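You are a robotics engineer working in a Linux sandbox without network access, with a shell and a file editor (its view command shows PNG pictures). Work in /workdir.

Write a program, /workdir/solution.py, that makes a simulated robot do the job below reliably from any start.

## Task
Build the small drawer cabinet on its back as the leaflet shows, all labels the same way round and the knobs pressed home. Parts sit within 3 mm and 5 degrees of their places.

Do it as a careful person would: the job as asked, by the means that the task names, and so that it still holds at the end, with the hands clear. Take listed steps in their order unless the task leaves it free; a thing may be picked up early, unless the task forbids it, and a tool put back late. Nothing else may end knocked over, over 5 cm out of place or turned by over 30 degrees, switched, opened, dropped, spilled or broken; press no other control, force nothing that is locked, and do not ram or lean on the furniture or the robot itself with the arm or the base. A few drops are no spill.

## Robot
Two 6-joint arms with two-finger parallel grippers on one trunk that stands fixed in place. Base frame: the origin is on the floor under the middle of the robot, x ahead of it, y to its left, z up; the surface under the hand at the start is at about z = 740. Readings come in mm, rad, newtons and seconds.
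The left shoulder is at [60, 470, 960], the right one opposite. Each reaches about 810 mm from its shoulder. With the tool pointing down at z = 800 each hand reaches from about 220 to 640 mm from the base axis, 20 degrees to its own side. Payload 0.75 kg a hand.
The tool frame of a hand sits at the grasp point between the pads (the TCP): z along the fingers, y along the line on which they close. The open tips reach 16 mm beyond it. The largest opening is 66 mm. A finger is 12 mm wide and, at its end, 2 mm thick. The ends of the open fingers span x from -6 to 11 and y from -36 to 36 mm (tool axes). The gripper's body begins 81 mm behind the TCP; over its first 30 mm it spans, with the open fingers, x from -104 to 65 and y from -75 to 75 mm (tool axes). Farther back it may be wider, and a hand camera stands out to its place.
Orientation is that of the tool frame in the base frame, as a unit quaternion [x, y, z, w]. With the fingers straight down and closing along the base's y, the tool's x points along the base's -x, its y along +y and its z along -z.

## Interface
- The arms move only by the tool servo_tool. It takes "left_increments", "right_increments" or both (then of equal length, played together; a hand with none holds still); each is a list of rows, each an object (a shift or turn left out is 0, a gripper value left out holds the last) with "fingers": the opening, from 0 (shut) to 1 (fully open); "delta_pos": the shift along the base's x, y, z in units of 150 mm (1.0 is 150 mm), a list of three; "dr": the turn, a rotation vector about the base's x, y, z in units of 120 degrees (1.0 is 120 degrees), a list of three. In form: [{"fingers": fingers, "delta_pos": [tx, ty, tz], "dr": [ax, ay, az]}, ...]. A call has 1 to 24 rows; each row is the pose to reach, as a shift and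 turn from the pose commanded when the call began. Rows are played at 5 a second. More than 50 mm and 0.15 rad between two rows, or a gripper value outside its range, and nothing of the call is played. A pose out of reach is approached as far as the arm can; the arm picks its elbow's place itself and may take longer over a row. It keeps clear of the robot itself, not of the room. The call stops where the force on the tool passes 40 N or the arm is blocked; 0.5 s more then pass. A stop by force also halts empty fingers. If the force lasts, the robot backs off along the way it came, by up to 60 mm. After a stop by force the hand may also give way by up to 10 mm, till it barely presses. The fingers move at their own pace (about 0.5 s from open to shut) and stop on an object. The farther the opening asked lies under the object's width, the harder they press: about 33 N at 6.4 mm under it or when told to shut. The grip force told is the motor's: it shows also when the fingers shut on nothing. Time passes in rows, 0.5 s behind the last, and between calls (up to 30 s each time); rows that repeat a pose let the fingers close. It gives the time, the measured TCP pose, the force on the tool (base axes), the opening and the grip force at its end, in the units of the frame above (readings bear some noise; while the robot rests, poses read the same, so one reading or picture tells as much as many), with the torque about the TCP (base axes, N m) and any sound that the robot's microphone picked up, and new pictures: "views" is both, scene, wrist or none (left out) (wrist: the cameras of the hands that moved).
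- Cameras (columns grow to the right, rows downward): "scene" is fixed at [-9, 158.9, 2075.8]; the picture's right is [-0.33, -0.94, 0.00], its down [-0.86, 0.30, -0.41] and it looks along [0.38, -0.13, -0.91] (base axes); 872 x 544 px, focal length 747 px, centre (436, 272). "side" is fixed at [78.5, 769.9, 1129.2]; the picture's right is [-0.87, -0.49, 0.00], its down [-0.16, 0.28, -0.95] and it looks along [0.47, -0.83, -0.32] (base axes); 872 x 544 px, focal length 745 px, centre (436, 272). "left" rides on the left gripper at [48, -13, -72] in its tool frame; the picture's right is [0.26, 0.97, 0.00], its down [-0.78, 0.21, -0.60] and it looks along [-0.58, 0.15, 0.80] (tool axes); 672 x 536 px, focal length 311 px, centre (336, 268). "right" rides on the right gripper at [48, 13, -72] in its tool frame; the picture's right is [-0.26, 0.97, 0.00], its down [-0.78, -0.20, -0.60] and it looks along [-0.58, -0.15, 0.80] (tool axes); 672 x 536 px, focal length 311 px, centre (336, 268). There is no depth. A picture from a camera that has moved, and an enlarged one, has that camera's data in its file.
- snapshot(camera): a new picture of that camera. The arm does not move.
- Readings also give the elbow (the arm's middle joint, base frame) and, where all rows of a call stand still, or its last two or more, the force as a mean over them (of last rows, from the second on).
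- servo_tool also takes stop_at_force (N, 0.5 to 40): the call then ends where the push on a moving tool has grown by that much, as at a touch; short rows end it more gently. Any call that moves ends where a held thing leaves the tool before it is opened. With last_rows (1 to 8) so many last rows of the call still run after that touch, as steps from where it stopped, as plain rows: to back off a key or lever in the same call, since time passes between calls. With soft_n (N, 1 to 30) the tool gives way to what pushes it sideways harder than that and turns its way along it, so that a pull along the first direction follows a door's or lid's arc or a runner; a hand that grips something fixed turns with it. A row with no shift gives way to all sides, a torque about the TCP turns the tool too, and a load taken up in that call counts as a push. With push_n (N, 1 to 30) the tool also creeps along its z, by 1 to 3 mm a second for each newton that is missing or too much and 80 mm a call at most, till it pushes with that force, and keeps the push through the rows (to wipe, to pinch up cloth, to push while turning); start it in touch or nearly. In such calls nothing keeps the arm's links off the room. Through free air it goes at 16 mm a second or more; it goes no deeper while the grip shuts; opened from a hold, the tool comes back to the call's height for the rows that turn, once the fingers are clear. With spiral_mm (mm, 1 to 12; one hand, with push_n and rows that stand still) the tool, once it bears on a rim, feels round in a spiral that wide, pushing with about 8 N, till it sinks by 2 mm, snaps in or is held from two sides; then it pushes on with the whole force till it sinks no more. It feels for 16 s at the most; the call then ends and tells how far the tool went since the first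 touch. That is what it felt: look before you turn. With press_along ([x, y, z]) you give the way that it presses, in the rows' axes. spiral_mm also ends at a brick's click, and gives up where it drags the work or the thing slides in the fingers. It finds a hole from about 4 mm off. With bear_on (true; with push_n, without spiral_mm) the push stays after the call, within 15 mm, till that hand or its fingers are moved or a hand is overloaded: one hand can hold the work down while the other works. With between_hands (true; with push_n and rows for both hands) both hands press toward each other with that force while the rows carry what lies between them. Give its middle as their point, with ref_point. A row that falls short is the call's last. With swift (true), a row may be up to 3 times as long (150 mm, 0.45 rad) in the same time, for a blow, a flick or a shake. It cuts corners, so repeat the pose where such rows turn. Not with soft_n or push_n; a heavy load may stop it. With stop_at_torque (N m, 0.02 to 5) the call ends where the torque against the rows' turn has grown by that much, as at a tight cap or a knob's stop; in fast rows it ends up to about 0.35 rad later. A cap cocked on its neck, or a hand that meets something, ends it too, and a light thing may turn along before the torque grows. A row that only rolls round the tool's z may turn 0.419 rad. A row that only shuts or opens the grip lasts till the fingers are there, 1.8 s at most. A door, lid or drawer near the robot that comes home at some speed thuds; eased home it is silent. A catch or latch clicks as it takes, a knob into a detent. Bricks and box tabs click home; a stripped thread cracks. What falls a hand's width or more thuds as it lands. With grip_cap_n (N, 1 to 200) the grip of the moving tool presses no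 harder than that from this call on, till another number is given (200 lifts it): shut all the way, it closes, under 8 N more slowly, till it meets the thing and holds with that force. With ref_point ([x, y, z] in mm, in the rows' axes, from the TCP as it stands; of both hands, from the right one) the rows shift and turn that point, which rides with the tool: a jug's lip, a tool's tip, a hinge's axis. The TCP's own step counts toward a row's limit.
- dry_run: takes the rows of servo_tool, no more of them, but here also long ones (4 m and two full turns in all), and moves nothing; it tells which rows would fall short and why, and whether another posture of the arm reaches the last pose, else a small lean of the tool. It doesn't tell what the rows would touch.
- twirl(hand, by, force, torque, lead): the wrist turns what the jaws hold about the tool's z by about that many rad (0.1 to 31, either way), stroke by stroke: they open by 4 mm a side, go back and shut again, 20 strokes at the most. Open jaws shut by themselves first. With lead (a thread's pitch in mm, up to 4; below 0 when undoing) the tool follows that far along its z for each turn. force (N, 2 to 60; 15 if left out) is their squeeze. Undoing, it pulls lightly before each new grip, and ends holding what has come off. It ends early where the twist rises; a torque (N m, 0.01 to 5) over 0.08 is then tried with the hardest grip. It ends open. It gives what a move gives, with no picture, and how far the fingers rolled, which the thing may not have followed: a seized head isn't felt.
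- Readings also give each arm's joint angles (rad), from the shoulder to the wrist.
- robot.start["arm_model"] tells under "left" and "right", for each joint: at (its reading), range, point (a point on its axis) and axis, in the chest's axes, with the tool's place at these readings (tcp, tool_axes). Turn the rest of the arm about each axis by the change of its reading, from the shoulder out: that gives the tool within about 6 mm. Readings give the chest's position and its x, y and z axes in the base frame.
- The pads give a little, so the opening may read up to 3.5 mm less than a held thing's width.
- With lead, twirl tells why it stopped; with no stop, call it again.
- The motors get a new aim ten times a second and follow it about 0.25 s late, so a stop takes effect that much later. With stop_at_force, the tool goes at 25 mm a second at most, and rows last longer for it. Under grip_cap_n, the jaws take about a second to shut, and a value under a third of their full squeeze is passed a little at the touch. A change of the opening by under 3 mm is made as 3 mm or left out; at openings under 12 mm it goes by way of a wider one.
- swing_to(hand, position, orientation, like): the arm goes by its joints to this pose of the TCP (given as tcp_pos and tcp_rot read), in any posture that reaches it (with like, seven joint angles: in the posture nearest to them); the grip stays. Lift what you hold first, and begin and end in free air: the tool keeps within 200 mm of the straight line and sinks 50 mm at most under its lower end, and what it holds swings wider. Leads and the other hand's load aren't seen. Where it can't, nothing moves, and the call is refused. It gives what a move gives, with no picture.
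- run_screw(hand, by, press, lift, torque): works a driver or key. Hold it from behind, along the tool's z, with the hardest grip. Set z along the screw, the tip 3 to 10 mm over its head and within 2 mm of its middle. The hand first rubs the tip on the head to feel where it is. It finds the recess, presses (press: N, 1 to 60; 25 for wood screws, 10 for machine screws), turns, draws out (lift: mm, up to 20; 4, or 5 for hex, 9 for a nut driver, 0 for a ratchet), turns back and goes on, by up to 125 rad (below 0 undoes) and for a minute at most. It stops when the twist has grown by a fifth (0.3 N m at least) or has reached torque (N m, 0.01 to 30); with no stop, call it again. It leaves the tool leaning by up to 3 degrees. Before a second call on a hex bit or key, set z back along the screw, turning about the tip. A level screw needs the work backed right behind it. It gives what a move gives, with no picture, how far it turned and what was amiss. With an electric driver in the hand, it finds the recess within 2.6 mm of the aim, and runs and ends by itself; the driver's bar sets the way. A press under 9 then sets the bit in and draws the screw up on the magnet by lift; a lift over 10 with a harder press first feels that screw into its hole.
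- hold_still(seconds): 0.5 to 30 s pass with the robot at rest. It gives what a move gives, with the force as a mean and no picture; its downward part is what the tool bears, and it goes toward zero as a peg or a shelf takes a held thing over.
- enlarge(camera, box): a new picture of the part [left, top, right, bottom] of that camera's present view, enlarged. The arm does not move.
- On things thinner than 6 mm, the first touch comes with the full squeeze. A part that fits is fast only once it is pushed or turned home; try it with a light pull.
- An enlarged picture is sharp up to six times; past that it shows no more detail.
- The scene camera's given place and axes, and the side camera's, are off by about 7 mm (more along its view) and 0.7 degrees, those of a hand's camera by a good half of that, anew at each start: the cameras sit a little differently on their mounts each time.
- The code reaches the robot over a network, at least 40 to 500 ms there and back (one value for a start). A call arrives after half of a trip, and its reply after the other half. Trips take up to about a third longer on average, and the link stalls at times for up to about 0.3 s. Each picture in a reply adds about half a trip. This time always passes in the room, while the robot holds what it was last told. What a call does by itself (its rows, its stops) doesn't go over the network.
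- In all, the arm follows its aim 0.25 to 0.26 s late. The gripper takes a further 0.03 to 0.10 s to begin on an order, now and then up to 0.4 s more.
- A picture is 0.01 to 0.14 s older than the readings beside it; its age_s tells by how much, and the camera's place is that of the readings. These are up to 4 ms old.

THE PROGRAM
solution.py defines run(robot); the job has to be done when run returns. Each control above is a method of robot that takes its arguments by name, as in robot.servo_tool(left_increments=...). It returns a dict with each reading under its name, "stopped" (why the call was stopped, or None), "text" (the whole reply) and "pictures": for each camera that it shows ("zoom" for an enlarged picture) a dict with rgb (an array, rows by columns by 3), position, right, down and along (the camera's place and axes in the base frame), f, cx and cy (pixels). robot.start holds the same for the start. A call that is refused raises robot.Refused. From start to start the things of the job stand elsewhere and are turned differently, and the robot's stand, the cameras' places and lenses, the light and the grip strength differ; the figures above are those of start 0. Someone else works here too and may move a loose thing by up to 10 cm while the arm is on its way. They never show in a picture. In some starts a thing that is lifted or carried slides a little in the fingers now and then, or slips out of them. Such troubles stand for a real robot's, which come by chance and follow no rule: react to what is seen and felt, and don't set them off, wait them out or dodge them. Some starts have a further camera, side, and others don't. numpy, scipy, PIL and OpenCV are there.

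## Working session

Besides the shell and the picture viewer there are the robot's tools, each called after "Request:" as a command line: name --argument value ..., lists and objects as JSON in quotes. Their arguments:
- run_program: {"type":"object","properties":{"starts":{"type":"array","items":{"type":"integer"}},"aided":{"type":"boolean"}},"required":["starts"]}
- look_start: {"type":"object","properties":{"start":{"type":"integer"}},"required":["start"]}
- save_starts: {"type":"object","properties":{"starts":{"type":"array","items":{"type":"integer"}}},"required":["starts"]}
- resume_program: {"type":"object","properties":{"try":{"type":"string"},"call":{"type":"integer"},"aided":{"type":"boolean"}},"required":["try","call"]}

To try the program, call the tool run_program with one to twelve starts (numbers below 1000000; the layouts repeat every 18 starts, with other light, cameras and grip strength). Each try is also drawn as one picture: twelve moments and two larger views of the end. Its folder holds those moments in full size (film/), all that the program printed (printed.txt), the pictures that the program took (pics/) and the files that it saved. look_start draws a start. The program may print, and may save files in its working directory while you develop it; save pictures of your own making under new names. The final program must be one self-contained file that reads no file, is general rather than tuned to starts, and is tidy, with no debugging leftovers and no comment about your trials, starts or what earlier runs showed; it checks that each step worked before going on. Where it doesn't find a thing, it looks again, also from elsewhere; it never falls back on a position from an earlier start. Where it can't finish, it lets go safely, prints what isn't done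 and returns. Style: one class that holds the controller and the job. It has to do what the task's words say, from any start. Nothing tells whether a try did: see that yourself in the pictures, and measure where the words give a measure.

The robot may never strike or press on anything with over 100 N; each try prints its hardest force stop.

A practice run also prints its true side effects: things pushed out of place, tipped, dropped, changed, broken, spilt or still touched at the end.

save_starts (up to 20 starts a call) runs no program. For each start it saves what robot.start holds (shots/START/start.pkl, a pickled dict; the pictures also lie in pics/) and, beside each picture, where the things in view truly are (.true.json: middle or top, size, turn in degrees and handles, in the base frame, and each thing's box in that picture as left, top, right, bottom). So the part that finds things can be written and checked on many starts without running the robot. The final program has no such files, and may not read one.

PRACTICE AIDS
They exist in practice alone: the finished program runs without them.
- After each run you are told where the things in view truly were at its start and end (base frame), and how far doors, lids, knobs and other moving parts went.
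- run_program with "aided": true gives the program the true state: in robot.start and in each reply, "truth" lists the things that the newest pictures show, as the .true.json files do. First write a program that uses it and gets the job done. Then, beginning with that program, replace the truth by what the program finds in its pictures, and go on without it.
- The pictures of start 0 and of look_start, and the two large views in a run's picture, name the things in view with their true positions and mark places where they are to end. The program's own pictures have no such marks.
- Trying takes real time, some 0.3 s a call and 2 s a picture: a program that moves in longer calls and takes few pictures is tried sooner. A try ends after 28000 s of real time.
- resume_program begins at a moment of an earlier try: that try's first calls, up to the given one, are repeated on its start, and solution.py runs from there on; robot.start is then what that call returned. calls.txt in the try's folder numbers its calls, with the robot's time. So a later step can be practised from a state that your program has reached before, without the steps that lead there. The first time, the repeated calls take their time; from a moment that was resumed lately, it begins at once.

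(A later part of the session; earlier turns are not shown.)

Request:
run_program --starts '[0,1,2,4,6,8,10,12,13,14,15,17]' --aided true

```text
start 0: the program ran to its end; ended at 197 s after 68 calls; force stops 0; side effects: none; picture: runs/039_start0/film.png
truly, at the start (base frame, mm): grooved back board middle [500.0, -9.0, 746.0], turned -81.0 degrees; housed side panel middle [470.0, 347.0, 796.0], turned 0.0 degrees; housed side panel middle [470.0, 203.0, 796.0], turned 0.0 degrees; slotted panel middle [470.0, 239.0, 792.0], turned 0.0 degrees; short upright middle [470.0, 311.0, 792.0], turned 0.0 degrees; plain panel middle [470.0, 383.0, 792.0], turned 0.0 degrees; plain panel middle [470.0, 275.0, 792.0], turned 0.0 degrees; plain panel middle [470.0, 167.0, 792.0], turned 0.0 degrees; red drawer box middle [551.0, -303.0, 796.0], turned -1.0 degrees; yellow drawer box middle [431.0, -216.0, 796.0], turned 179.0 degrees; green drawer box middle [429.0, -301.0, 796.0], turned -1.0 degrees; blue drawer box middle [553.0, -218.0, 796.0], turned -1.0 degrees; wide drawer box middle [540.0, -413.0, 796.0], turned 173.0 degrees; wooden knob middle [328.0, -68.0, 748.0], turned 19.0 degrees; wooden knob middle [338.0, -250.0, 758.0], turned 89.0 degrees; wooden knob middle [337.0, -300.0, 758.0], turned 89.0 degrees
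truly, at the end (base frame, mm): grooved back board middle [500.0, -9.0, 746.0], turned -81.0 degrees; housed side panel middle [470.0, 347.0, 796.0], turned 0.0 degrees; housed side panel middle [470.0, 203.0, 796.0], turned 0.0 degrees; slotted panel middle [470.0, 239.0, 792.0], turned 0.0 degrees; short upright middle [470.0, 311.0, 792.0], turned 0.0 degrees; plain panel middle [470.0, 383.0, 792.0], turned 0.0 degrees; plain panel middle [470.0, 275.0, 792.0], turned 0.0 degrees; plain panel middle [470.0, 167.0, 792.0], turned 0.0 degrees; red drawer box middle [551.0, -303.0, 796.0], turned -1.0 degrees; yellow drawer box middle [431.0, -216.0, 796.0], turned 179.0 degrees; green drawer box middle [429.0, -301.0, 796.0], turned -1.0 degrees; blue drawer box middle [553.0, -218.0, 796.0], turned -1.0 degrees; wide drawer box middle [540.0, -413.0, 796.0], turned 173.0 degrees; wooden knob middle [328.0, -68.0, 748.0], turned 19.0 degrees; wooden knob middle [338.0, -250.0, 758.0], turned 89.0 degrees; wooden knob middle [337.0, -300.0, 758.0], turned 89.0 degrees
Traceback (most recent call last):
  File "solution.py", line 1570, in survey
    self.find_knobs(views)
    ~~~~~~~~~~~~~~~^^^^^^^
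  File "solution.py", line 1602, in find_knobs
    view = self.look(self.right, apply(T @ KNOB.hull, CUBE * 1.5) + 8 * Z, elevations=(65, 75, 88),
  File "solution.py", line 758, in look
    cameras = (flat(*centre, azimuth) @ turn(Y, 90 - elevation) @ shift(z=distance)
               ~~~~^^^^^^^^^^^^^^^^^^
TypeError: flat() takes 4 positional arguments but 9 were given
done 0 of 17; calls 68 cpu 42

start 1: the program ran to its end; ended at 706 s after 294 calls; force stops 0; side effects: none; picture: runs/039_start1/film.png
truly, at the start (base frame, mm): grooved back board middle [434.0, -117.0, 746.0], turned -1.0 degrees; housed side panel middle [441.0, 247.0, 796.0], turned -6.0 degrees; housed side panel middle [426.0, 104.0, 796.0], turned -6.0 degrees; slotted panel middle [430.0, 140.0, 792.0], turned -6.0 degrees; short upright middle [437.0, 211.0, 792.0], turned -6.0 degrees; plain panel middle [444.0, 283.0, 792.0], turned -6.0 degrees; plain panel middle [433.0, 175.0, 792.0], turned -6.0 degrees; plain panel middle [423.0, 68.0, 792.0], turned -6.0 degrees; red drawer box middle [493.0, -405.0, 796.0], turned -4.0 degrees; yellow drawer box middle [378.0, -311.0, 796.0], turned 176.0 degrees; green drawer box middle [372.0, -396.0, 796.0], turned -4.0 degrees; blue drawer box middle [509.0, -315.0, 796.0], turned 80.0 degrees; wide drawer box middle [426.0, -485.0, 796.0], turned -4.0 degrees; wooden knob middle [287.0, -289.0, 758.0], turned 86.0 degrees; wooden knob middle [284.0, -339.0, 758.0], turned 86.0 degrees; wooden knob middle [280.0, -389.0, 758.0], turned 86.0 degrees
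truly, at the end (base frame, mm): grooved back board middle [324.0, -61.0, 746.0], turned -10.0 degrees; housed side panel middle [418.0, -77.0, 792.0], turned 80.0 degrees; housed side panel middle [230.0, -44.0, 792.0], turned -100.0 degrees; slotted panel middle [329.0, -34.0, 796.0], turned 170.0 degrees; short upright middle [437.0, 210.0, 792.0], turned -6.0 degrees; plain panel middle [338.0, 19.0, 796.0], turned 170.0 degrees; plain panel middle [319.0, -87.0, 796.0], turned -10.0 degrees; plain panel middle [310.0, -141.0, 796.0], turned -10.0 degrees; red drawer box middle [493.0, -405.0, 796.0], turned -4.0 degrees; yellow drawer box middle [378.0, -311.0, 796.0], turned 176.0 degrees; green drawer box middle [372.0, -396.0, 796.0], turned -4.0 degrees; blue drawer box middle [509.0, -315.0, 796.0], turned 80.0 degrees; wide drawer box middle [426.0, -485.0, 796.0], turned -4.0 degrees; wooden knob middle [287.0, -289.0, 758.0], turned 86.0 degrees; wooden knob middle [284.0, -339.0, 758.0], turned 86.0 degrees; wooden knob middle [280.0, -389.0, 758.0], turned 86.0 degrees
Traceback (most recent call last):
  File "solution.py", line 1445, in inspect
    views, close_ups = self.views_of(arm, top, 2, elevations=(35, 45, 55), distances=(200, 250), share=0.7)
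                       ~~~~~~~~~~~~~^^^^^^^^^^^^^^^^^^^^^^^^^^^^^^^^^^^^^^^^^^^^^^^^^^^^^^^^^^^^^^^^^^^^^^^
  File "solution.py", line 1395, in views_of
    view = self.look(arm, points, azimuths=range(0, 360, 20), cost=cost, **options)
  File "solution.py", line 758, in look
    cameras = (flat(*centre, azimuth) @ turn(Y, 90 - elevation) @ shift(z=distance)
               ~~~~^^^^^^^^^^^^^^^^^^
TypeError: flat() takes 4 positional arguments but 5 were given
done 5 of 17; calls 294 cpu 63

start 2: the program ran to its end; ended at 187 s after 72 calls; force stops 0; side effects: none; picture: runs/039_start2/film.png
truly, at the start (base frame, mm): grooved back board middle [475.0, -61.0, 746.0], turned -93.0 degrees; housed side panel middle [476.0, 298.0, 796.0], turned -5.0 degrees; housed side panel middle [463.0, 154.0, 796.0], turned -5.0 degrees; slotted panel middle [467.0, 190.0, 792.0], turned -5.0 degrees; short upright middle [473.0, 262.0, 792.0], turned -5.0 degrees; plain panel middle [480.0, 334.0, 792.0], turned -5.0 degrees; plain panel middle [470.0, 226.0, 792.0], turned -5.0 degrees; plain panel middle [460.0, 118.0, 792.0], turned -5.0 degrees; red drawer box middle [635.0, -341.0, 792.0], turned -159.0 degrees; yellow drawer box middle [424.0, -260.0, 796.0], turned -180.0 degrees; green drawer box middle [424.0, -345.0, 796.0], turned 0.0 degrees; blue drawer box middle [546.0, -260.0, 796.0], turned 0.0 degrees; wide drawer box middle [485.0, -430.0, 796.0], turned 0.0 degrees; wooden knob middle [302.0, -236.0, 752.0], turned 161.0 degrees; wooden knob middle [332.0, -295.0, 758.0], turned 90.0 degrees; wooden knob middle [332.0, -345.0, 758.0], turned 90.0 degrees
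truly, at the end (base frame, mm): grooved back board middle [475.0, -61.0, 746.0], turned -93.0 degrees; housed side panel middle [476.0, 298.0, 796.0], turned -5.0 degrees; housed side panel middle [463.0, 154.0, 796.0], turned -5.0 degrees; slotted panel middle [467.0, 190.0, 792.0], turned -5.0 degrees; short upright middle [473.0, 262.0, 792.0], turned -5.0 degrees; plain panel middle [480.0, 334.0, 792.0], turned -5.0 degrees; plain panel middle [470.0, 226.0, 792.0], turned -5.0 degrees; plain panel middle [460.0, 118.0, 792.0], turned -5.0 degrees; red drawer box middle [635.0, -341.0, 792.0], turned -159.0 degrees; yellow drawer box middle [424.0, -260.0, 796.0], turned -180.0 degrees; green drawer box middle [424.0, -345.0, 796.0], turned 0.0 degrees; blue drawer box middle [546.0, -260.0, 796.0], turned 0.0 degrees; wide drawer box middle [485.0, -430.0, 796.0], turned 0.0 degrees; wooden knob middle [302.0, -236.0, 752.0], turned 161.0 degrees; wooden knob middle [332.0, -295.0, 758.0], turned 90.0 degrees; wooden knob middle [332.0, -345.0, 758.0], turned 90.0 degrees
Traceback (most recent call last):
  File "solution.py", line 1570, in survey
    self.find_knobs(views)
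    ~~~~~~~~~~~~~~~^^^^^^^
  File "solution.py", line 1602, in find_knobs
    view = self.look(self.right, apply(T @ KNOB.hull, CUBE * 1.5) + 8 * Z, elevations=(65, 75, 88),
  File "solution.py", line 758, in look
    cameras = (flat(*centre, azimuth) @ turn(Y, 90 - elevation) @ shift(z=distance)
               ~~~~^^^^^^^^^^^^^^^^^^
TypeError: flat() takes 4 positional arguments but 9 were given
done 0 of 17; calls 72 cpu 43

start 4: the program ran to its end; ended at 190 s after 70 calls; force stops 0; side effects: none; picture: runs/039_start4/film.png
truly, at the start (base frame, mm): grooved back board middle [458.0, -2.0, 746.0], turned -80.0 degrees; housed side panel middle [470.0, 347.0, 796.0], turned 0.0 degrees; housed side panel middle [470.0, 203.0, 796.0], turned 0.0 degrees; slotted panel middle [470.0, 239.0, 792.0], turned 0.0 degrees; short upright middle [470.0, 311.0, 792.0], turned 0.0 degrees; plain panel middle [470.0, 383.0, 792.0], turned 0.0 degrees; plain panel middle [470.0, 275.0, 792.0], turned 0.0 degrees; plain panel middle [470.0, 167.0, 792.0], turned 0.0 degrees; red drawer box middle [649.0, -315.0, 791.0], turned 23.0 degrees; yellow drawer box middle [377.0, -175.0, 796.0], turned -5.0 degrees; green drawer box middle [409.0, -270.0, 796.0], turned -103.0 degrees; blue drawer box middle [550.0, -213.0, 796.0], turned -2.0 degrees; wide drawer box middle [528.0, -402.0, 796.0], turned -103.0 degrees; wooden knob middle [301.0, -187.0, 748.0], turned -171.0 degrees; wooden knob middle [335.0, -240.0, 758.0], turned 88.0 degrees; wooden knob middle [333.0, -290.0, 758.0], turned 88.0 degrees
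truly, at the end (base frame, mm): grooved back board middle [458.0, -2.0, 746.0], turned -80.0 degrees; housed side panel middle [470.0, 347.0, 796.0], turned 0.0 degrees; housed side panel middle [470.0, 203.0, 796.0], turned 0.0 degrees; slotted panel middle [470.0, 239.0, 792.0], turned 0.0 degrees; short upright middle [470.0, 311.0, 792.0], turned 0.0 degrees; plain panel middle [470.0, 383.0, 792.0], turned 0.0 degrees; plain panel middle [470.0, 275.0, 792.0], turned 0.0 degrees; plain panel middle [470.0, 167.0, 792.0], turned 0.0 degrees; red drawer box middle [649.0, -315.0, 791.0], turned 23.0 degrees; yellow drawer box middle [377.0, -175.0, 796.0], turned -5.0 degrees; green drawer box middle [409.0, -270.0, 796.0], turned -103.0 degrees; blue drawer box middle [550.0, -213.0, 796.0], turned -2.0 degrees; wide drawer box middle [528.0, -402.0, 796.0], turned -103.0 degrees; wooden knob middle [301.0, -187.0, 748.0], turned -171.0 degrees; wooden knob middle [335.0, -240.0, 758.0], turned 88.0 degrees; wooden knob middle [333.0, -290.0, 758.0], turned 88.0 degrees
Traceback (most recent call last):
  File "solution.py", line 1570, in survey
    self.find_knobs(views)
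    ~~~~~~~~~~~~~~~^^^^^^^
  File "solution.py", line 1602, in find_knobs
    view = self.look(self.right, apply(T @ KNOB.hull, CUBE * 1.5) + 8 * Z, elevations=(65, 75, 88),
  File "solution.py", line 758, in look
    cameras = (flat(*centre, azimuth) @ turn(Y, 90 - elevation) @ shift(z=distance)
               ~~~~^^^^^^^^^^^^^^^^^^
TypeError: flat() takes 4 positional arguments but 9 were given
done 0 of 17; calls 70 cpu 46

start 6: the program did not end by itself; ended at 168 s after 67 calls; force stops 0; side effects: none; picture: runs/039_start6/film.png
truly, at the start (base frame, mm): grooved back board middle [456.0, 1.0, 746.0], turned -3.0 degrees; housed side panel middle [488.0, 346.0, 796.0], turned 2.0 degrees; housed side panel middle [494.0, 202.0, 796.0], turned 2.0 degrees; slotted panel middle [492.0, 238.0, 792.0], turned 2.0 degrees; short upright middle [489.0, 310.0, 792.0], turned 2.0 degrees; plain panel middle [487.0, 382.0, 792.0], turned 2.0 degrees; plain panel middle [491.0, 274.0, 792.0], turned 2.0 degrees; plain panel middle [495.0, 166.0, 792.0], turned 2.0 degrees; red drawer box middle [636.0, -191.0, 784.0], turned -91.0 degrees; yellow drawer box middle [426.0, -181.0, 796.0], turned 34.0 degrees; green drawer box middle [443.0, -310.0, 796.0], turned -166.0 degrees; blue drawer box middle [546.0, -210.0, 796.0], turned 0.0 degrees; wide drawer box middle [579.0, -396.0, 796.0], turned -176.0 degrees; wooden knob middle [332.0, -195.0, 758.0], turned 90.0 degrees; wooden knob middle [332.0, -245.0, 758.0], turned 90.0 degrees; wooden knob middle [332.0, -295.0, 758.0], turned 90.0 degrees
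truly, at the end (base frame, mm): grooved back board middle [456.0, 1.0, 746.0], turned -3.0 degrees; housed side panel middle [488.0, 346.0, 796.0], turned 2.0 degrees; housed side panel middle [494.0, 202.0, 796.0], turned 2.0 degrees; slotted panel middle [492.0, 238.0, 792.0], turned 2.0 degrees; short upright middle [489.0, 310.0, 792.0], turned 2.0 degrees; plain panel middle [487.0, 382.0, 792.0], turned 2.0 degrees; plain panel middle [491.0, 274.0, 792.0], turned 2.0 degrees; plain panel middle [495.0, 166.0, 792.0], turned 2.0 degrees; red drawer box middle [636.0, -191.0, 784.0], turned -91.0 degrees; yellow drawer box middle [426.0, -181.0, 796.0], turned 34.0 degrees; green drawer box middle [443.0, -310.0, 796.0], turned -166.0 degrees; blue drawer box middle [546.0, -210.0, 796.0], turned 0.0 degrees; wide drawer box middle [579.0, -396.0, 796.0], turned -176.0 degrees; wooden knob middle [332.0, -195.0, 758.0], turned 90.0 degrees; wooden knob middle [332.0, -245.0, 758.0], turned 90.0 degrees; wooden knob middle [332.0, -295.0, 758.0], turned 90.0 degrees

start 8: the program ran to its end; ended at 243 s after 93 calls; force stops 0; side effects: none; picture: runs/039_start8/film.png
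truly, at the start (base frame, mm): grooved back board middle [453.0, 4.0, 746.0], turned -94.0 degrees; housed side panel middle [470.0, 347.0, 796.0], turned 0.0 degrees; housed side panel middle [470.0, 203.0, 796.0], turned 0.0 degrees; slotted panel middle [470.0, 239.0, 792.0], turned 0.0 degrees; short upright middle [470.0, 311.0, 792.0], turned 0.0 degrees; plain panel middle [470.0, 383.0, 792.0], turned 0.0 degrees; plain panel middle [470.0, 275.0, 792.0], turned 0.0 degrees; plain panel middle [470.0, 167.0, 792.0], turned 0.0 degrees; red drawer box middle [546.0, -295.0, 796.0], turned 0.0 degrees; yellow drawer box middle [384.0, -122.0, 775.0], turned -140.0 degrees; green drawer box middle [424.0, -295.0, 796.0], turned 0.0 degrees; blue drawer box middle [546.0, -210.0, 796.0], turned 0.0 degrees; wide drawer box middle [466.0, -408.0, 796.0], turned -144.0 degrees; wooden knob middle [611.0, -135.0, 748.0], turned 9.0 degrees; wooden knob middle [295.0, -173.0, 749.0], turned 167.0 degrees; wooden knob middle [332.0, -295.0, 758.0], turned 90.0 degrees
truly, at the end (base frame, mm): grooved back board middle [453.0, 4.0, 746.0], turned -94.0 degrees; housed side panel middle [470.0, 347.0, 796.0], turned 0.0 degrees; housed side panel middle [470.0, 203.0, 796.0], turned 0.0 degrees; slotted panel middle [470.0, 239.0, 792.0], turned 0.0 degrees; short upright middle [470.0, 311.0, 792.0], turned 0.0 degrees; plain panel middle [470.0, 383.0, 792.0], turned 0.0 degrees; plain panel middle [470.0, 275.0, 792.0], turned 0.0 degrees; plain panel middle [470.0, 167.0, 792.0], turned 0.0 degrees; red drawer box middle [546.0, -295.0, 796.0], turned 0.0 degrees; yellow drawer box middle [384.0, -122.0, 775.0], turned -140.0 degrees; green drawer box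 middle [424.0, -295.0, 796.0], turned 0.0 degrees; blue drawer box middle [546.0, -210.0, 796.0], turned 0.0 degrees; wide drawer box middle [466.0, -408.0, 796.0], turned -144.0 degrees; wooden knob middle [611.0, -135.0, 748.0], turned 9.0 degrees; wooden knob middle [295.0, -173.0, 749.0], turned 167.0 degrees; wooden knob middle [332.0, -295.0, 758.0], turned 90.0 degrees
The yellow drawer is not to be found.
Traceback (most recent call last):
  File "solution.py", line 1570, in survey
    self.find_knobs(views)
    ~~~~~~~~~~~~~~~^^^^^^^
  File "solution.py", line 1602, in find_knobs
    view = self.look(self.right, apply(T @ KNOB.hull, CUBE * 1.5) + 8 * Z, elevations=(65, 75, 88),
  File "solution.py", line 758, in look
    cameras = (flat(*centre, azimuth) @ turn(Y, 90 - elevation) @ shift(z=distance)
               ~~~~^^^^^^^^^^^^^^^^^^
TypeError: flat() takes 4 positional arguments but 9 were given
done 0 of 17; calls 93 cpu 84

start 10: the program ran to its end; ended at 220 s after 82 calls; force stops 0; side effects: none; picture: runs/039_start10/film.png
truly, at the start (base frame, mm): grooved back board middle [506.0, -30.0, 746.0], turned -90.0 degrees; housed side panel middle [520.0, 297.0, 796.0], turned 0.0 degrees; housed side panel middle [520.0, 153.0, 796.0], turned 0.0 degrees; slotted panel middle [520.0, 189.0, 792.0], turned 0.0 degrees; short upright middle [520.0, 261.0, 792.0], turned 0.0 degrees; plain panel middle [520.0, 333.0, 792.0], turned 0.0 degrees; plain panel middle [520.0, 225.0, 792.0], turned 0.0 degrees; plain panel middle [520.0, 117.0, 792.0], turned 0.0 degrees; red drawer box middle [596.0, -360.0, 796.0], turned -2.0 degrees; yellow drawer box middle [521.0, -176.0, 771.0], turned 153.0 degrees; green drawer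 box middle [474.0, -356.0, 796.0], turned -2.0 degrees; blue drawer box middle [599.0, -275.0, 796.0], turned -2.0 degrees; wide drawer box middle [531.0, -443.0, 796.0], turned -2.0 degrees; wooden knob middle [386.0, -252.0, 758.0], turned 88.0 degrees; wooden knob middle [384.0, -302.0, 758.0], turned 88.0 degrees; wooden knob middle [382.0, -352.0, 758.0], turned 88.0 degrees
truly, at the end (base frame, mm): grooved back board middle [506.0, -30.0, 746.0], turned -90.0 degrees; housed side panel middle [520.0, 297.0, 796.0], turned 0.0 degrees; housed side panel middle [520.0, 153.0, 796.0], turned 0.0 degrees; slotted panel middle [520.0, 189.0, 792.0], turned 0.0 degrees; short upright middle [520.0, 261.0, 792.0], turned 0.0 degrees; plain panel middle [520.0, 333.0, 792.0], turned 0.0 degrees; plain panel middle [520.0, 225.0, 792.0], turned 0.0 degrees; plain panel middle [520.0, 117.0, 792.0], turned 0.0 degrees; red drawer box middle [596.0, -360.0, 796.0], turned -2.0 degrees; yellow drawer box middle [491.0, -298.0, 778.0], turned -69.0 degrees; green drawer box middle [474.0, -357.0, 796.0], turned -7.0 degrees; blue drawer box middle [599.0, -275.0, 796.0], turned -2.0 degrees; wide drawer box middle [531.0, -443.0, 796.0], turned -2.0 degrees; wooden knob middle [386.0, -252.0, 758.0], turned 88.0 degrees; wooden knob middle [384.0, -302.0, 758.0], turned 88.0 degrees; wooden knob middle [382.0, -352.0, 758.0], turned 88.0 degrees
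Setback: out of the right arm's reach.
Stopped: out of the right arm's reach.
done 0 of 17; calls 82 cpu 53

start 12: the program did not end by itself; ended at 179 s after 71 calls; force stops 0; side effects: none; picture: runs/039_start12/film.png
truly, at the start (base frame, mm): grooved back board middle [526.0, -68.0, 746.0], turned -90.0 degrees; housed side panel middle [520.0, 297.0, 796.0], turned 0.0 degrees; housed side panel middle [520.0, 153.0, 796.0], turned 0.0 degrees; slotted panel middle [520.0, 189.0, 792.0], turned 0.0 degrees; short upright middle [520.0, 261.0, 792.0], turned 0.0 degrees; plain panel middle [520.0, 333.0, 792.0], turned 0.0 degrees; plain panel middle [520.0, 225.0, 792.0], turned 0.0 degrees; plain panel middle [520.0, 117.0, 792.0], turned 0.0 degrees; red drawer box middle [708.0, -381.0, 784.0], turned -107.0 degrees; yellow drawer box middle [493.0, -220.0, 796.0], turned 73.0 degrees; green drawer box middle [493.0, -345.0, 796.0], turned -106.0 degrees; blue drawer box middle [604.0, -267.0, 796.0], turned 0.0 degrees; wide drawer box middle [544.0, -438.0, 796.0], turned 0.0 degrees; wooden knob middle [389.0, -254.0, 758.0], turned 90.0 degrees; wooden knob middle [390.0, -304.0, 758.0], turned 90.0 degrees; wooden knob middle [390.0, -354.0, 758.0], turned 90.0 degrees
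truly, at the end (base frame, mm): grooved back board middle [526.0, -68.0, 746.0], turned -90.0 degrees; housed side panel middle [520.0, 297.0, 796.0], turned 0.0 degrees; housed side panel middle [520.0, 153.0, 796.0], turned 0.0 degrees; slotted panel middle [520.0, 189.0, 792.0], turned 0.0 degrees; short upright middle [520.0, 261.0, 792.0], turned 0.0 degrees; plain panel middle [520.0, 333.0, 792.0], turned 0.0 degrees; plain panel middle [520.0, 225.0, 792.0], turned 0.0 degrees; plain panel middle [520.0, 117.0, 792.0], turned 0.0 degrees; red drawer box middle [708.0, -381.0, 784.0], turned -107.0 degrees; yellow drawer box middle [493.0, -220.0, 796.0], turned 73.0 degrees; green drawer box middle [493.0, -345.0, 796.0], turned -106.0 degrees; blue drawer box middle [604.0, -267.0, 796.0], turned 0.0 degrees; wide drawer box middle [544.0, -438.0, 796.0], turned 0.0 degrees; wooden knob middle [389.0, -254.0, 758.0], turned 90.0 degrees; wooden knob middle [390.0, -304.0, 758.0], turned 90.0 degrees; wooden knob middle [390.0, -354.0, 758.0], turned 90.0 degrees

start 13: the program ran to its end; ended at 517 s after 187 calls; force stops 0; side effects: chest side is still touched; picture: runs/039_start13/film.png
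truly, at the start (base frame, mm): grooved back board middle [532.0, 3.0, 746.0], turned 8.0 degrees; housed side panel middle [489.0, 348.0, 796.0], turned -1.0 degrees; housed side panel middle [486.0, 204.0, 796.0], turned -1.0 degrees; slotted panel middle [487.0, 240.0, 792.0], turned -1.0 degrees; short upright middle [488.0, 312.0, 792.0], turned -1.0 degrees; plain panel middle [490.0, 384.0, 792.0], turned -1.0 degrees; plain panel middle [488.0, 276.0, 792.0], turned -1.0 degrees; plain panel middle [486.0, 168.0, 792.0], turned -1.0 degrees; red drawer box middle [665.0, -344.0, 763.0], turned -88.0 degrees; yellow drawer box middle [378.0, -95.0, 763.0], turned -180.0 degrees; green drawer box middle [424.0, -295.0, 796.0], turned 0.0 degrees; blue drawer box middle [545.0, -248.0, 796.0], turned 17.0 degrees; wide drawer box middle [485.0, -380.0, 796.0], turned 0.0 degrees; wooden knob middle [332.0, -195.0, 758.0], turned 90.0 degrees; wooden knob middle [332.0, -245.0, 758.0], turned 90.0 degrees; wooden knob middle [332.0, -295.0, 758.0], turned 90.0 degrees
truly, at the end (base frame, mm): grooved back board middle [308.0, -147.0, 746.0], turned 87.0 degrees; housed side panel middle [427.0, 155.0, 796.0], turned -3.0 degrees; housed side panel middle [300.0, 435.0, 984.0], turned -176.0 degrees; slotted panel middle [423.0, 48.0, 792.0], turned -3.0 degrees; short upright middle [426.0, 120.0, 792.0], turned -3.0 degrees; plain panel middle [429.0, 192.0, 792.0], turned -3.0 degrees; plain panel middle [424.0, 84.0, 792.0], turned -3.0 degrees; plain panel middle [419.0, -27.0, 792.0], turned -3.0 degrees; red drawer box middle [665.0, -344.0, 763.0], turned -88.0 degrees; yellow drawer box middle [366.0, -571.0, 784.0], turned -76.0 degrees; green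 drawer box middle [416.0, -387.0, 796.0], turned 12.0 degrees; blue drawer box middle [525.0, -315.0, 796.0], turned 29.0 degrees; wide drawer box middle [494.0, -457.0, 796.0], turned 12.0 degrees; wooden knob middle [306.0, -308.0, 758.0], turned 102.0 degrees; wooden knob middle [316.0, -357.0, 758.0], turned 102.0 degrees; wooden knob middle [327.0, -406.0, 758.0], turned 102.0 degrees
Setback: the cabinet is not where it was.
Setback: the cabinet is not where it was.
Setback: something is in the left hand's way.
Setback: something is in the left hand's way.
Setback: something is in the left hand's way.
Stopped: something is in the left hand's way.
done 0 of 17; calls 187 cpu 59

start 14: the program ran to its end; ended at 187 s after 69 calls; force stops 0; side effects: none; picture: runs/039_start14/film.png
truly, at the start (base frame, mm): grooved back board middle [521.0, -64.0, 746.0], turned 84.0 degrees; housed side panel middle [499.0, 298.0, 796.0], turned -1.0 degrees; housed side panel middle [497.0, 154.0, 796.0], turned -1.0 degrees; slotted panel middle [498.0, 190.0, 792.0], turned -1.0 degrees; short upright middle [499.0, 262.0, 792.0], turned -1.0 degrees; plain panel middle [500.0, 334.0, 792.0], turned -1.0 degrees; plain panel middle [498.0, 226.0, 792.0], turned -1.0 degrees; plain panel middle [497.0, 118.0, 792.0], turned -1.0 degrees; red drawer box middle [691.0, -333.0, 763.0], turned 134.0 degrees; yellow drawer box middle [427.0, -266.0, 796.0], turned -178.0 degrees; green drawer box middle [430.0, -351.0, 796.0], turned 2.0 degrees; blue drawer box middle [560.0, -273.0, 796.0], turned 108.0 degrees; wide drawer box middle [473.0, -437.0, 796.0], turned 15.0 degrees; wooden knob middle [334.0, -254.0, 758.0], turned 92.0 degrees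; wooden knob middle [336.0, -304.0, 758.0], turned 92.0 degrees; wooden knob middle [338.0, -354.0, 758.0], turned 92.0 degrees
truly, at the end (base frame, mm): grooved back board middle [521.0, -64.0, 746.0], turned 84.0 degrees; housed side panel middle [499.0, 298.0, 796.0], turned -1.0 degrees; housed side panel middle [497.0, 154.0, 796.0], turned -1.0 degrees; slotted panel middle [498.0, 190.0, 792.0], turned -1.0 degrees; short upright middle [499.0, 262.0, 792.0], turned -1.0 degrees; plain panel middle [500.0, 334.0, 792.0], turned -1.0 degrees; plain panel middle [498.0, 226.0, 792.0], turned -1.0 degrees; plain panel middle [497.0, 118.0, 792.0], turned -1.0 degrees; red drawer box middle [691.0, -333.0, 763.0], turned 134.0 degrees; yellow drawer box middle [427.0, -266.0, 796.0], turned -178.0 degrees; green drawer box middle [430.0, -351.0, 796.0], turned 2.0 degrees; blue drawer box middle [560.0, -273.0, 796.0], turned 108.0 degrees; wide drawer box middle [473.0, -437.0, 796.0], turned 15.0 degrees; wooden knob middle [334.0, -254.0, 758.0], turned 92.0 degrees; wooden knob middle [336.0, -304.0, 758.0], turned 92.0 degrees; wooden knob middle [338.0, -354.0, 758.0], turned 92.0 degrees
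Stopped: the rack of panels is not to be found.
done 0 of 17; calls 69 cpu 22

start 15: the program ran to its end; ended at 201 s after 70 calls; force stops 0; side effects: none; picture: runs/039_start15/film.png
truly, at the start (base frame, mm): grooved back board middle [490.0, 3.0, 746.0], turned -5.0 degrees; housed side panel middle [466.0, 347.0, 796.0], turned 1.0 degrees; housed side panel middle [470.0, 203.0, 796.0], turned 1.0 degrees; slotted panel middle [469.0, 239.0, 792.0], turned 1.0 degrees; short upright middle [467.0, 311.0, 792.0], turned 1.0 degrees; plain panel middle [465.0, 383.0, 792.0], turned 1.0 degrees; plain panel middle [468.0, 275.0, 792.0], turned 1.0 degrees; plain panel middle [470.0, 167.0, 792.0], turned 1.0 degrees; red drawer box middle [546.0, -295.0, 796.0], turned 0.0 degrees; yellow drawer box middle [436.0, -195.0, 796.0], turned 68.0 degrees; green drawer box middle [424.0, -295.0, 796.0], turned 0.0 degrees; blue drawer box middle [546.0, -210.0, 796.0], turned 0.0 degrees; wide drawer box middle [503.0, -409.0, 796.0], turned 161.0 degrees; wooden knob middle [332.0, -195.0, 758.0], turned 90.0 degrees; wooden knob middle [301.0, -303.0, 753.0], turned 175.0 degrees; wooden knob middle [332.0, -295.0, 758.0], turned 90.0 degrees
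truly, at the end (base frame, mm): grooved back board middle [490.0, 3.0, 746.0], turned -5.0 degrees; housed side panel middle [466.0, 347.0, 796.0], turned 1.0 degrees; housed side panel middle [470.0, 203.0, 796.0], turned 1.0 degrees; slotted panel middle [469.0, 239.0, 792.0], turned 1.0 degrees; short upright middle [467.0, 311.0, 792.0], turned 1.0 degrees; plain panel middle [465.0, 383.0, 792.0], turned 1.0 degrees; plain panel middle [468.0, 275.0, 792.0], turned 1.0 degrees; plain panel middle [470.0, 167.0, 792.0], turned 1.0 degrees; red drawer box middle [546.0, -295.0, 796.0], turned 0.0 degrees; yellow drawer box middle [436.0, -195.0, 796.0], turned 68.0 degrees; green drawer box middle [424.0, -295.0, 796.0], turned 0.0 degrees; blue drawer box middle [546.0, -210.0, 796.0], turned 0.0 degrees; wide drawer box middle [503.0, -409.0, 796.0], turned 161.0 degrees; wooden knob middle [332.0, -195.0, 758.0], turned 90.0 degrees; wooden knob middle [301.0, -303.0, 753.0], turned 175.0 degrees; wooden knob middle [332.0, -295.0, 758.0], turned 90.0 degrees
Traceback (most recent call last):
  File "solution.py", line 1570, in survey
    self.find_knobs(views)
    ~~~~~~~~~~~~~~~^^^^^^^
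  File "solution.py", line 1602, in find_knobs
    view = self.look(self.right, apply(T @ KNOB.hull, CUBE * 1.5) + 8 * Z, elevations=(65, 75, 88),
  File "solution.py", line 758, in look
    cameras = (flat(*centre, azimuth) @ turn(Y, 90 - elevation) @ shift(z=distance)
               ~~~~^^^^^^^^^^^^^^^^^^
TypeError: flat() takes 4 positional arguments but 9 were given
done 0 of 17; calls 70 cpu 42

start 17: the program ran to its end; ended at 510 s after 206 calls; force stops 0; side effects: none; picture: runs/039_start17/film.png
truly, at the start (base frame, mm): grooved back board middle [447.0, -16.0, 746.0], turned -89.0 degrees; housed side panel middle [458.0, 347.0, 796.0], turned 9.0 degrees; housed side panel middle [480.0, 204.0, 796.0], turned 9.0 degrees; slotted panel middle [475.0, 240.0, 792.0], turned 9.0 degrees; short upright middle [463.0, 311.0, 792.0], turned 9.0 degrees; plain panel middle [452.0, 382.0, 792.0], turned 9.0 degrees; plain panel middle [469.0, 276.0, 792.0], turned 9.0 degrees; plain panel middle [486.0, 169.0, 792.0], turned 9.0 degrees; red drawer box middle [656.0, -313.0, 790.0], turned -172.0 degrees; yellow drawer box middle [437.0, -210.0, 796.0], turned 175.0 degrees; green drawer box middle [430.0, -294.0, 796.0], turned -5.0 degrees; blue drawer box middle [559.0, -219.0, 796.0], turned -5.0 degrees; wide drawer box middle [484.0, -384.0, 796.0], turned -5.0 degrees; wooden knob middle [347.0, -187.0, 758.0], turned 85.0 degrees; wooden knob middle [343.0, -237.0, 758.0], turned 85.0 degrees; wooden knob middle [339.0, -287.0, 758.0], turned 85.0 degrees
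truly, at the end (base frame, mm): grooved back board middle [355.0, 2.0, 746.0], turned -98.0 degrees; housed side panel middle [369.0, 96.0, 792.0], turned 172.0 degrees; housed side panel middle [342.0, -93.0, 792.0], turned -8.0 degrees; slotted panel middle [475.0, 240.0, 792.0], turned 9.0 degrees; short upright middle [463.0, 311.0, 792.0], turned 9.0 degrees; plain panel middle [275.0, 13.0, 796.0], turned -98.0 degrees; plain panel middle [469.0, 276.0, 792.0], turned 9.0 degrees; plain panel middle [435.0, -10.0, 796.0], turned -98.0 degrees; red drawer box middle [656.0, -313.0, 790.0], turned -172.0 degrees; yellow drawer box middle [437.0, -210.0, 796.0], turned 175.0 degrees; green drawer box middle [430.0, -294.0, 796.0], turned -5.0 degrees; blue drawer box middle [559.0, -219.0, 796.0], turned -5.0 degrees; wide drawer box middle [484.0, -384.0, 796.0], turned -5.0 degrees; wooden knob middle [347.0, -187.0, 758.0], turned 85.0 degrees; wooden knob middle [343.0, -237.0, 758.0], turned 85.0 degrees; wooden knob middle [339.0, -287.0, 758.0], turned 85.0 degrees
Traceback (most recent call last):
  File "solution.py", line 1445, in inspect
    views, close_ups = self.views_of(arm, top, 2, elevations=(35, 45, 55), distances=(200, 250), share=0.7)
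                       ~~~~~~~~~~~~~^^^^^^^^^^^^^^^^^^^^^^^^^^^^^^^^^^^^^^^^^^^^^^^^^^^^^^^^^^^^^^^^^^^^^^^
  File "solution.py", line 1395, in views_of
    view = self.look(arm, points, azimuths=range(0, 360, 20), cost=cost, **options)
  File "solution.py", line 758, in look
    cameras = (flat(*centre, azimuth) @ turn(Y, 90 - elevation) @ shift(z=distance)
               ~~~~^^^^^^^^^^^^^^^^^^
TypeError: flat() takes 4 positional arguments but 5 were given
done 3 of 17; calls 206 cpu 59
```

```bash
cd /workdir && for n in 6 12; do ls runs/039_start$n; cat runs/039_start$n/log.txt runs/039_start$n/printed.txt; done; dmesg 2>/dev/null | tail -3; for n in 1 17; do echo == $n; grep -v CK runs/039_start$n/log.txt | cut -c1-170; done
```

```text
calls.txt
ck_0047.pkl
ck_0067.pkl
film
film.png
log.txt
pics
printed.txt
solution.py
[47 t=135] calibrated 16 [True, True] [452.   3. 740.] -2.0
[47 t=135] CK cal
[67 t=168] loose: blu(543,-208,1.0) red(633,-188,1.0) gre(441,-308,1.0) yel(423,-180,1.0) wid(577,-394,1.0) kno(329,-394,1.0) kno(329,-344,1.0) kno(329,-294,1.0) kno(329,-244,1.0) kno(329,-194,1.0)
[67 t=168] CK board
calls.txt
ck_0050.pkl
ck_0071.pkl
film
film.png
log.txt
pics
printed.txt
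solution.py
[50 t=147] calibrated 16 [True, True] [519. -66. 740.] 90.0
[50 t=147] CK cal
[71 t=179] loose: blu(596,-266,1.0) red(700,-379,1.0) gre(486,-342,1.0) yel(486,-218,1.0) wid(536,-435,1.0) kno(383,-451,1.0) kno(383,-401,1.0) kno(383,-351,1.0) kno(382,-300,1.0) kno(381,-250,1.0)
[71 t=179] CK board
== 1
[47 t=123] calibrated 16 [True, True] [ 433. -113.  740.] -1.0
[69 t=158] loose: blu(510,-311,1.0) red(494,-401,1.0) gre(373,-393,1.0) yel(378,-308,1.0) wid(428,-483,1.0) kno(271,-486,1.0) kno(274,-435,1.0) kno(280,-387,1.0) kno(284,
[69 t=158] take board right merit 1.6 lean 15 [ 433. -113.  740.] for -
[72 t=195]   refit board True 1.0 [-0.1  0.7 -0.3  0.   0.   0. ]
[77 t=202]   taken: open 10.4 moved [-0.2  1.3 -0.3  0.2 -0.1 -0.1]
[86 t=222] board False [319. -59. 740.] -10.0 site [322. -58. 740.] -10.0
[86 t=222] board True [319. -59. 740.] -10.0 site [322. -58. 740.] -10.0
[86 t=222] take side left merit 1.6 lean 25 [437. 251. 748.] for [96.  0.  4.]
[88 t=226]   refit side True 0.96 [-0.1  0.1  0.9 -0.1 -0.1  0. ]
[91 t=231]   taken: open 8.2 moved [ 0.1 -0.2  0.9 -0.2 -0.2  0. ]
[104 t=258]   watch: board [ 0.   0.1 -0.1  0.   0.   0. ] held [-0.7  0.4  0.2  0.2  0.2  0.2] 0.9 1310
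[111 t=275]   lead_in True [ 0.6 -1.9  0.5 -0.1 -0.1  0.2]
[115 t=281]   misplaced 1.5 0.88 167 [-0.6  0.2  1.1 -0.1 -0.1  0.1]
[115 t=281] take side left merit 2.3 lean 5 [423. 106. 749.] for [-96.   0.   4.]
[118 t=291]   refit side True 0.93 [-0.3 -5.4 -0.9 -2.5  0.1 -0. ]
[121 t=297]   taken: open 8.4 moved [ 0.2 -3.  -2.3 -2.3  0.2 -0.1]
[134 t=325]   watch: board [ 1.1  0.   0.1 -0.   0.   0.1] held [ 4.2  0.1 -4.3  0.2 -1.  -0.1] 0.9 1335
[141 t=343]   lead_in True [ 0.8  2.   0.2  0.  -0.4  0. ]
[145 t=348]   misplaced 1.0 0.97 314 [ 0.2 -3.8  0.4 -2.2  0.2 -0.1]
[145 t=348] take plain panel right merit 0.2 lean 40 [421.  70. 749.] for [  0. -81.  12.]
[148 t=358]   refit plain panel True 0.76 [ 1.4 -1.1 -0.5  0.6 -0.2  0. ]
[151 t=363]   taken: open 5.0 moved [ 2.8 -0.2  0.1  0.7 -0.5  0.1]
[162 t=384]   watch: board [ 1.   0.6 -0.1  0.   0.  -0.3] held [-3.8 -0.1 -0.4 -0.6  0.8 -0.1] 0.88 781
[170 t=414]   latch_in True [ 0.4  1.5  0.4  0.3 -0.1 -0. ]
[174 t=420]   misplaced 1.4 0.97 143 [ 1.   0.8 -0.4  0.5 -0.5  0.2]
[174 t=420] take plain panel left merit 2.3 lean 5 [440. 285. 747.] for [ 0. 81. 12.]
[177 t=427]   refit plain panel True 0.99 [-0.6  0.1  0.6  0.9  0.  -0. ]
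[180 t=432]   taken: open 5.0 moved [-0.8 -0.3  0.1  0.9  0.   0.1]
[192 t=458]   watch: board [-0.   0.6 -0.6 -0.1  0.   0.1] held [ 0.3  0.5  0.6 -0.3  0.1 -0.1] 0.82 650
[202 t=496]   latch_in True [-0.6  0.8  0.4  0.  -0.1 -0. ]
[206 t=501]   misplaced 2.0 1.0 129 [ 0.2  5.6 -1.1  3.2 -0.3 -0. ]
[206 t=501] take plain panel left merit 1.2 lean 20 [430. 178. 748.] for [  0. -27.  12.]
[208 t=504]   refit plain panel True 0.99 [ 0.1 -0.4  0.3  0.6  0.  -0.1]
[211 t=509]   taken: open 5.0 moved [ 1.7 -0.4  0.5  0.7 -0.1  0.1]
[221 t=523]   watch: board [ 0.3 -0.5  0.1 -0.  -0.   0. ] held [-0.9 -0.3 -0.4  0.3  0.3  0.3] 0.89 687
[235 t=565]   latch_in False [-0.7 -3.8  9.2 -0.2 -0.7 -0.9]
[247 t=586]   watch: board [ 0.3 -0.2  0.3  0.   0.   0.2] held [-1.1 -0.8 -0.4  0.3 -0.5 -0.7] 0.9 864
[256 t=620]   latch_in True [-0.6 -0.7  0.7  0.1 -0.1 -0.1]
[260 t=626]   misplaced 1.4 0.99 165 [ 0.4 -0.1  0.4  0.   0.4  0. ]
[260 t=626] take slotted panel left merit 2.2 lean 10 [427. 142. 748.] for [ 0. 27. 12.]
[263 t=634]   refit slotted panel True 0.89 [ 0.1 -0.4  0.   0.6 -0.  -0.1]
[268 t=642]   taken: open 5.0 moved [-0.3  0.  -1.9  0.7 -0.1 -0.1]
[279 t=663]   watch: board [-0.   0.2 -0.1  0.  -0.   0. ] held [ 0.5  0.4  2.  -0.1  0.3 -0. ] 0.9 883
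[290 t=700]   latch_in True [-0.7 -0.3  0.5 -0.1  0.1  0.1]
[294 t=706]   misplaced 2.8 0.79 161 [0.2 3.9 1.5 2.6 0.6 0.2]
[294 t=706] FAILED
== 17
[45 t=123] calibrated 16 [True, True] [444. -18. 740.] 91.0
[66 t=158] loose: blu(555,-222,1.0) red(645,-317,1.0) gre(426,-296,1.0) yel(433,-211,1.0) wid(480,-385,1.0) kno(326,-388,1.0) kno(330,-338,1.0) kno(334,-289,1.0) kno(338,
[66 t=158] take board left merit 1.2 lean 25 [444. -18. 740.] for -
[68 t=194]   refit board True 0.98 [-0.   1.4 -0.1 -0.1 -0.  -0. ]
[73 t=201]   taken: open 10.4 moved [-0.8  1.7 -0.4 -0.1 -0.1 -0. ]
[82 t=218] board False [356.   2. 740.] -98.0 site [358.   2. 740.] -100.0
[82 t=218] board True [356.   2. 740.] -98.0 site [358.   2. 740.] -100.0
[82 t=218] take side left merit 1.5 lean 25 [479. 202. 746.] for [96.  0.  4.]
[85 t=226]   refit side True 0.74 [-0.1  1.   1.   0.1 -0.2  0.1]
[88 t=232]   taken: open 8.2 moved [ 1.6  0.8  1.4  0.2 -0.4  0.1]
[100 t=256]   watch: board [ 0.4  0.2  0.1  0.  -0.  -0.1] held [-7.6  0.1 -3.6  0.7  4.9 -0.4] 0.86 818
[107 t=274]   lead_in True [-3.  -2.3 -0.3  0.   0.3 -0.3]
[111 t=280]   misplaced 1.0 0.86 378 [ 1.  -0.1 -0.4  0.  -0.3  0.1]
[111 t=280] take side left merit 2.3 lean 0 [457. 345. 748.] for [-96.   0.   4.]
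[114 t=289]   refit side True 0.95 [ 0.  -0.1  0.   0.   0.1 -0.1]
[118 t=296]   taken: open 8.2 moved [ 0.1  0.1 -0.2  0.1  0.1  0. ]
[131 t=328]   watch: board [ 1.5 -3.3 -0.1 -0.  -0.  -0.2] held [ 1.7  0.5  0.3 -0.1 -0.4  0.1] 0.91 1765
[139 t=346]   lead_in True [ 0.1  0.4 -0.2 -0.2  0.2  0.1]
[143 t=351]   misplaced 0.6 0.97 156 [-0.2  0.2 -0.4  0.2  0.1 -0.1]
[143 t=351] take plain panel left merit 2.0 lean 20 [485. 167. 747.] for [ 0. 81. 12.]
[145 t=355]   refit plain panel True 0.99 [-0.7  0.3  1.2  0.  -0.   0. ]
[148 t=360]   taken: open 4.9 moved [-0.  -0.5  1.1 -0.4 -0.1  0.1]
[161 t=393]   watch: board [-0.3  0.2 -0.2 -0.1 -0.   0. ] held [ 1.6 -0.6 -0.   0.1  0.1  0. ] 0.85 822
[172 t=430]   latch_in True [-0.1  0.1  0.5 -0.   0.1  0.1]
[176 t=436]   misplaced 0.9 0.99 145 [ 0.4 -5.4 -0.1 -3.3  0.  -0.1]
[176 t=436] take plain panel left merit 2.3 lean 0 [452. 381. 748.] for [  0. -81.  12.]
[178 t=441]   refit plain panel True 0.99 [-0.2 -0.5  0.5 -0.  -0.   0. ]
[181 t=446]   taken: open 4.9 moved [ 0.2 -0.7  0.2  0.3 -0.   0.2]
[192 t=466]   watch: board [-0.1 -0.1  0.7  0.  -0.   0. ] held [ 1.5 -0.3  0.1  0.   0.2 -0. ] 0.96 798
[202 t=504]   latch_in True [ 1.1  0.7  0.4  0.2 -0.3  0.2]
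[206 t=510]   misplaced 5.2 0.93 158 [ 3.3  6.2  3.8  4.  -0.4  0.1]
[206 t=510] FAILED
```

```bash
cd /workdir && for n in 13 10 14; do echo == $n; cat runs/039_start$n/log.txt | cut -c1-200; done
```

```text
== 13
[51 t=146] calibrated 16 [True, True] [531.  -2. 740.] 7.0
[51 t=146] CK cal
[73 t=190] loose: blu(542,-254,1.0) red(617,-351,0.0) gre(421,-299,1.0) yel(377,-142,0.0) wid(481,-385,1.0) kno(327,-398,1.0) kno(327,-348,1.0) kno(328,-299,1.0) kno(329,-248,1.0) kno(329,-198,1.0)
[73 t=190] CK board
[73 t=190] take yellow drawer right merit 1.6 lean 29 [ 377. -142.  762.] for -
[76 t=227]   refit yellow drawer True 0.87 [-0.1  0.5  0.8  0.2 -0.   0.1]
[80 t=234]   taken: open 2.9 moved [-0.6  0.2  0.6  0.1  0.  -0.2]
[81 t=236] set down [ 357. -520.  740.] [0. 0. 1.]
[88 t=255] board False [531.  -2. 740.] -173.0 site [370.  26. 740.] -100.0
[88 t=255] CK board
[88 t=255] take board right merit 1.7 lean 15 [531.  -2. 740.] for -
[92 t=267]   refit board True 0.99 [ 0.1  2.7  1.8  0.   0.  -0.1]
[96 t=273]   taken: open 10.3 moved [-1.2  1.2  2.5 -0.   0.4 -0.2]
[106 t=296] board False [366.  28. 740.] -101.0 site [370.  26. 740.] -100.0
[106 t=296] CK board
[106 t=296] board True [366.  28. 740.] -101.0 site [370.  26. 740.] -100.0
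[106 t=296] CK 0 done
[106 t=296] take side left merit 1.9 lean 10 [488. 201. 748.] for [96.  0.  4.]
[109 t=305]   refit side True 0.95 [-0.3 -0.7 -0.1 -0.1  0.1  0.1]
[113 t=312]   taken: open 8.2 moved [-0.2 -1.5 -0.5 -0.2  0.1  0. ]
[118 t=325] RECOVER
[128 t=358] RECOVER
[141 t=389]   watch: board [0. 0. 0. 0. 0. 0.] held [-10.8  -0.4  12.8   0.4   7.2   1.1] 0.86 672
[145 t=402] RECOVER
[159 t=436]   watch: board [-8.1  0.  -0.1 -0.   0.   2.4] held [  6.7  -0.8 -10.2  -0.9  -1.7   0.9] 0.41 713
[165 t=456] RECOVER
[180 t=489]   watch: board [-6.9 -0.  -0.  -0.   0.   1. ] held [  6.4   2.3 -13.4  -0.9  -4.7  -0.3] 0.21 677
== 10
[46 t=120] calibrated 16 [True, True] [507. -36. 740.] 89.0
[46 t=120] CK cal
[66 t=151] loose: blu(598,-283,1.0) red(593,-368,1.0) gre(472,-362,1.0) yel(500,-221,0.1) wid(528,-450,1.0) kno(375,-457,1.0) kno(377,-407,1.0) kno(380,-357,1.0) kno(382,-306,1.0) kno(384,-256,1.0)
[66 t=151] CK board
[66 t=151] take yellow drawer right merit 1.0 lean 14 [ 500. -221.  765.] for -
[69 t=188]   refit yellow drawer True 0.87 [-0.6 -0.2  0.6  0.2 -0.1 -0.1]
[73 t=196]   taken: open 3.0 moved [-0.5 -0.1  0.7  0.2 -0.  -0.4]
[74 t=198] set down [ 513. -280.  796.] [-1.  0.  0.]
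[79 t=211] RECOVER
== 14
[49 t=146] calibrated 16 [True, True] [515. -61. 740.] 84.0
[49 t=146] CK cal
```

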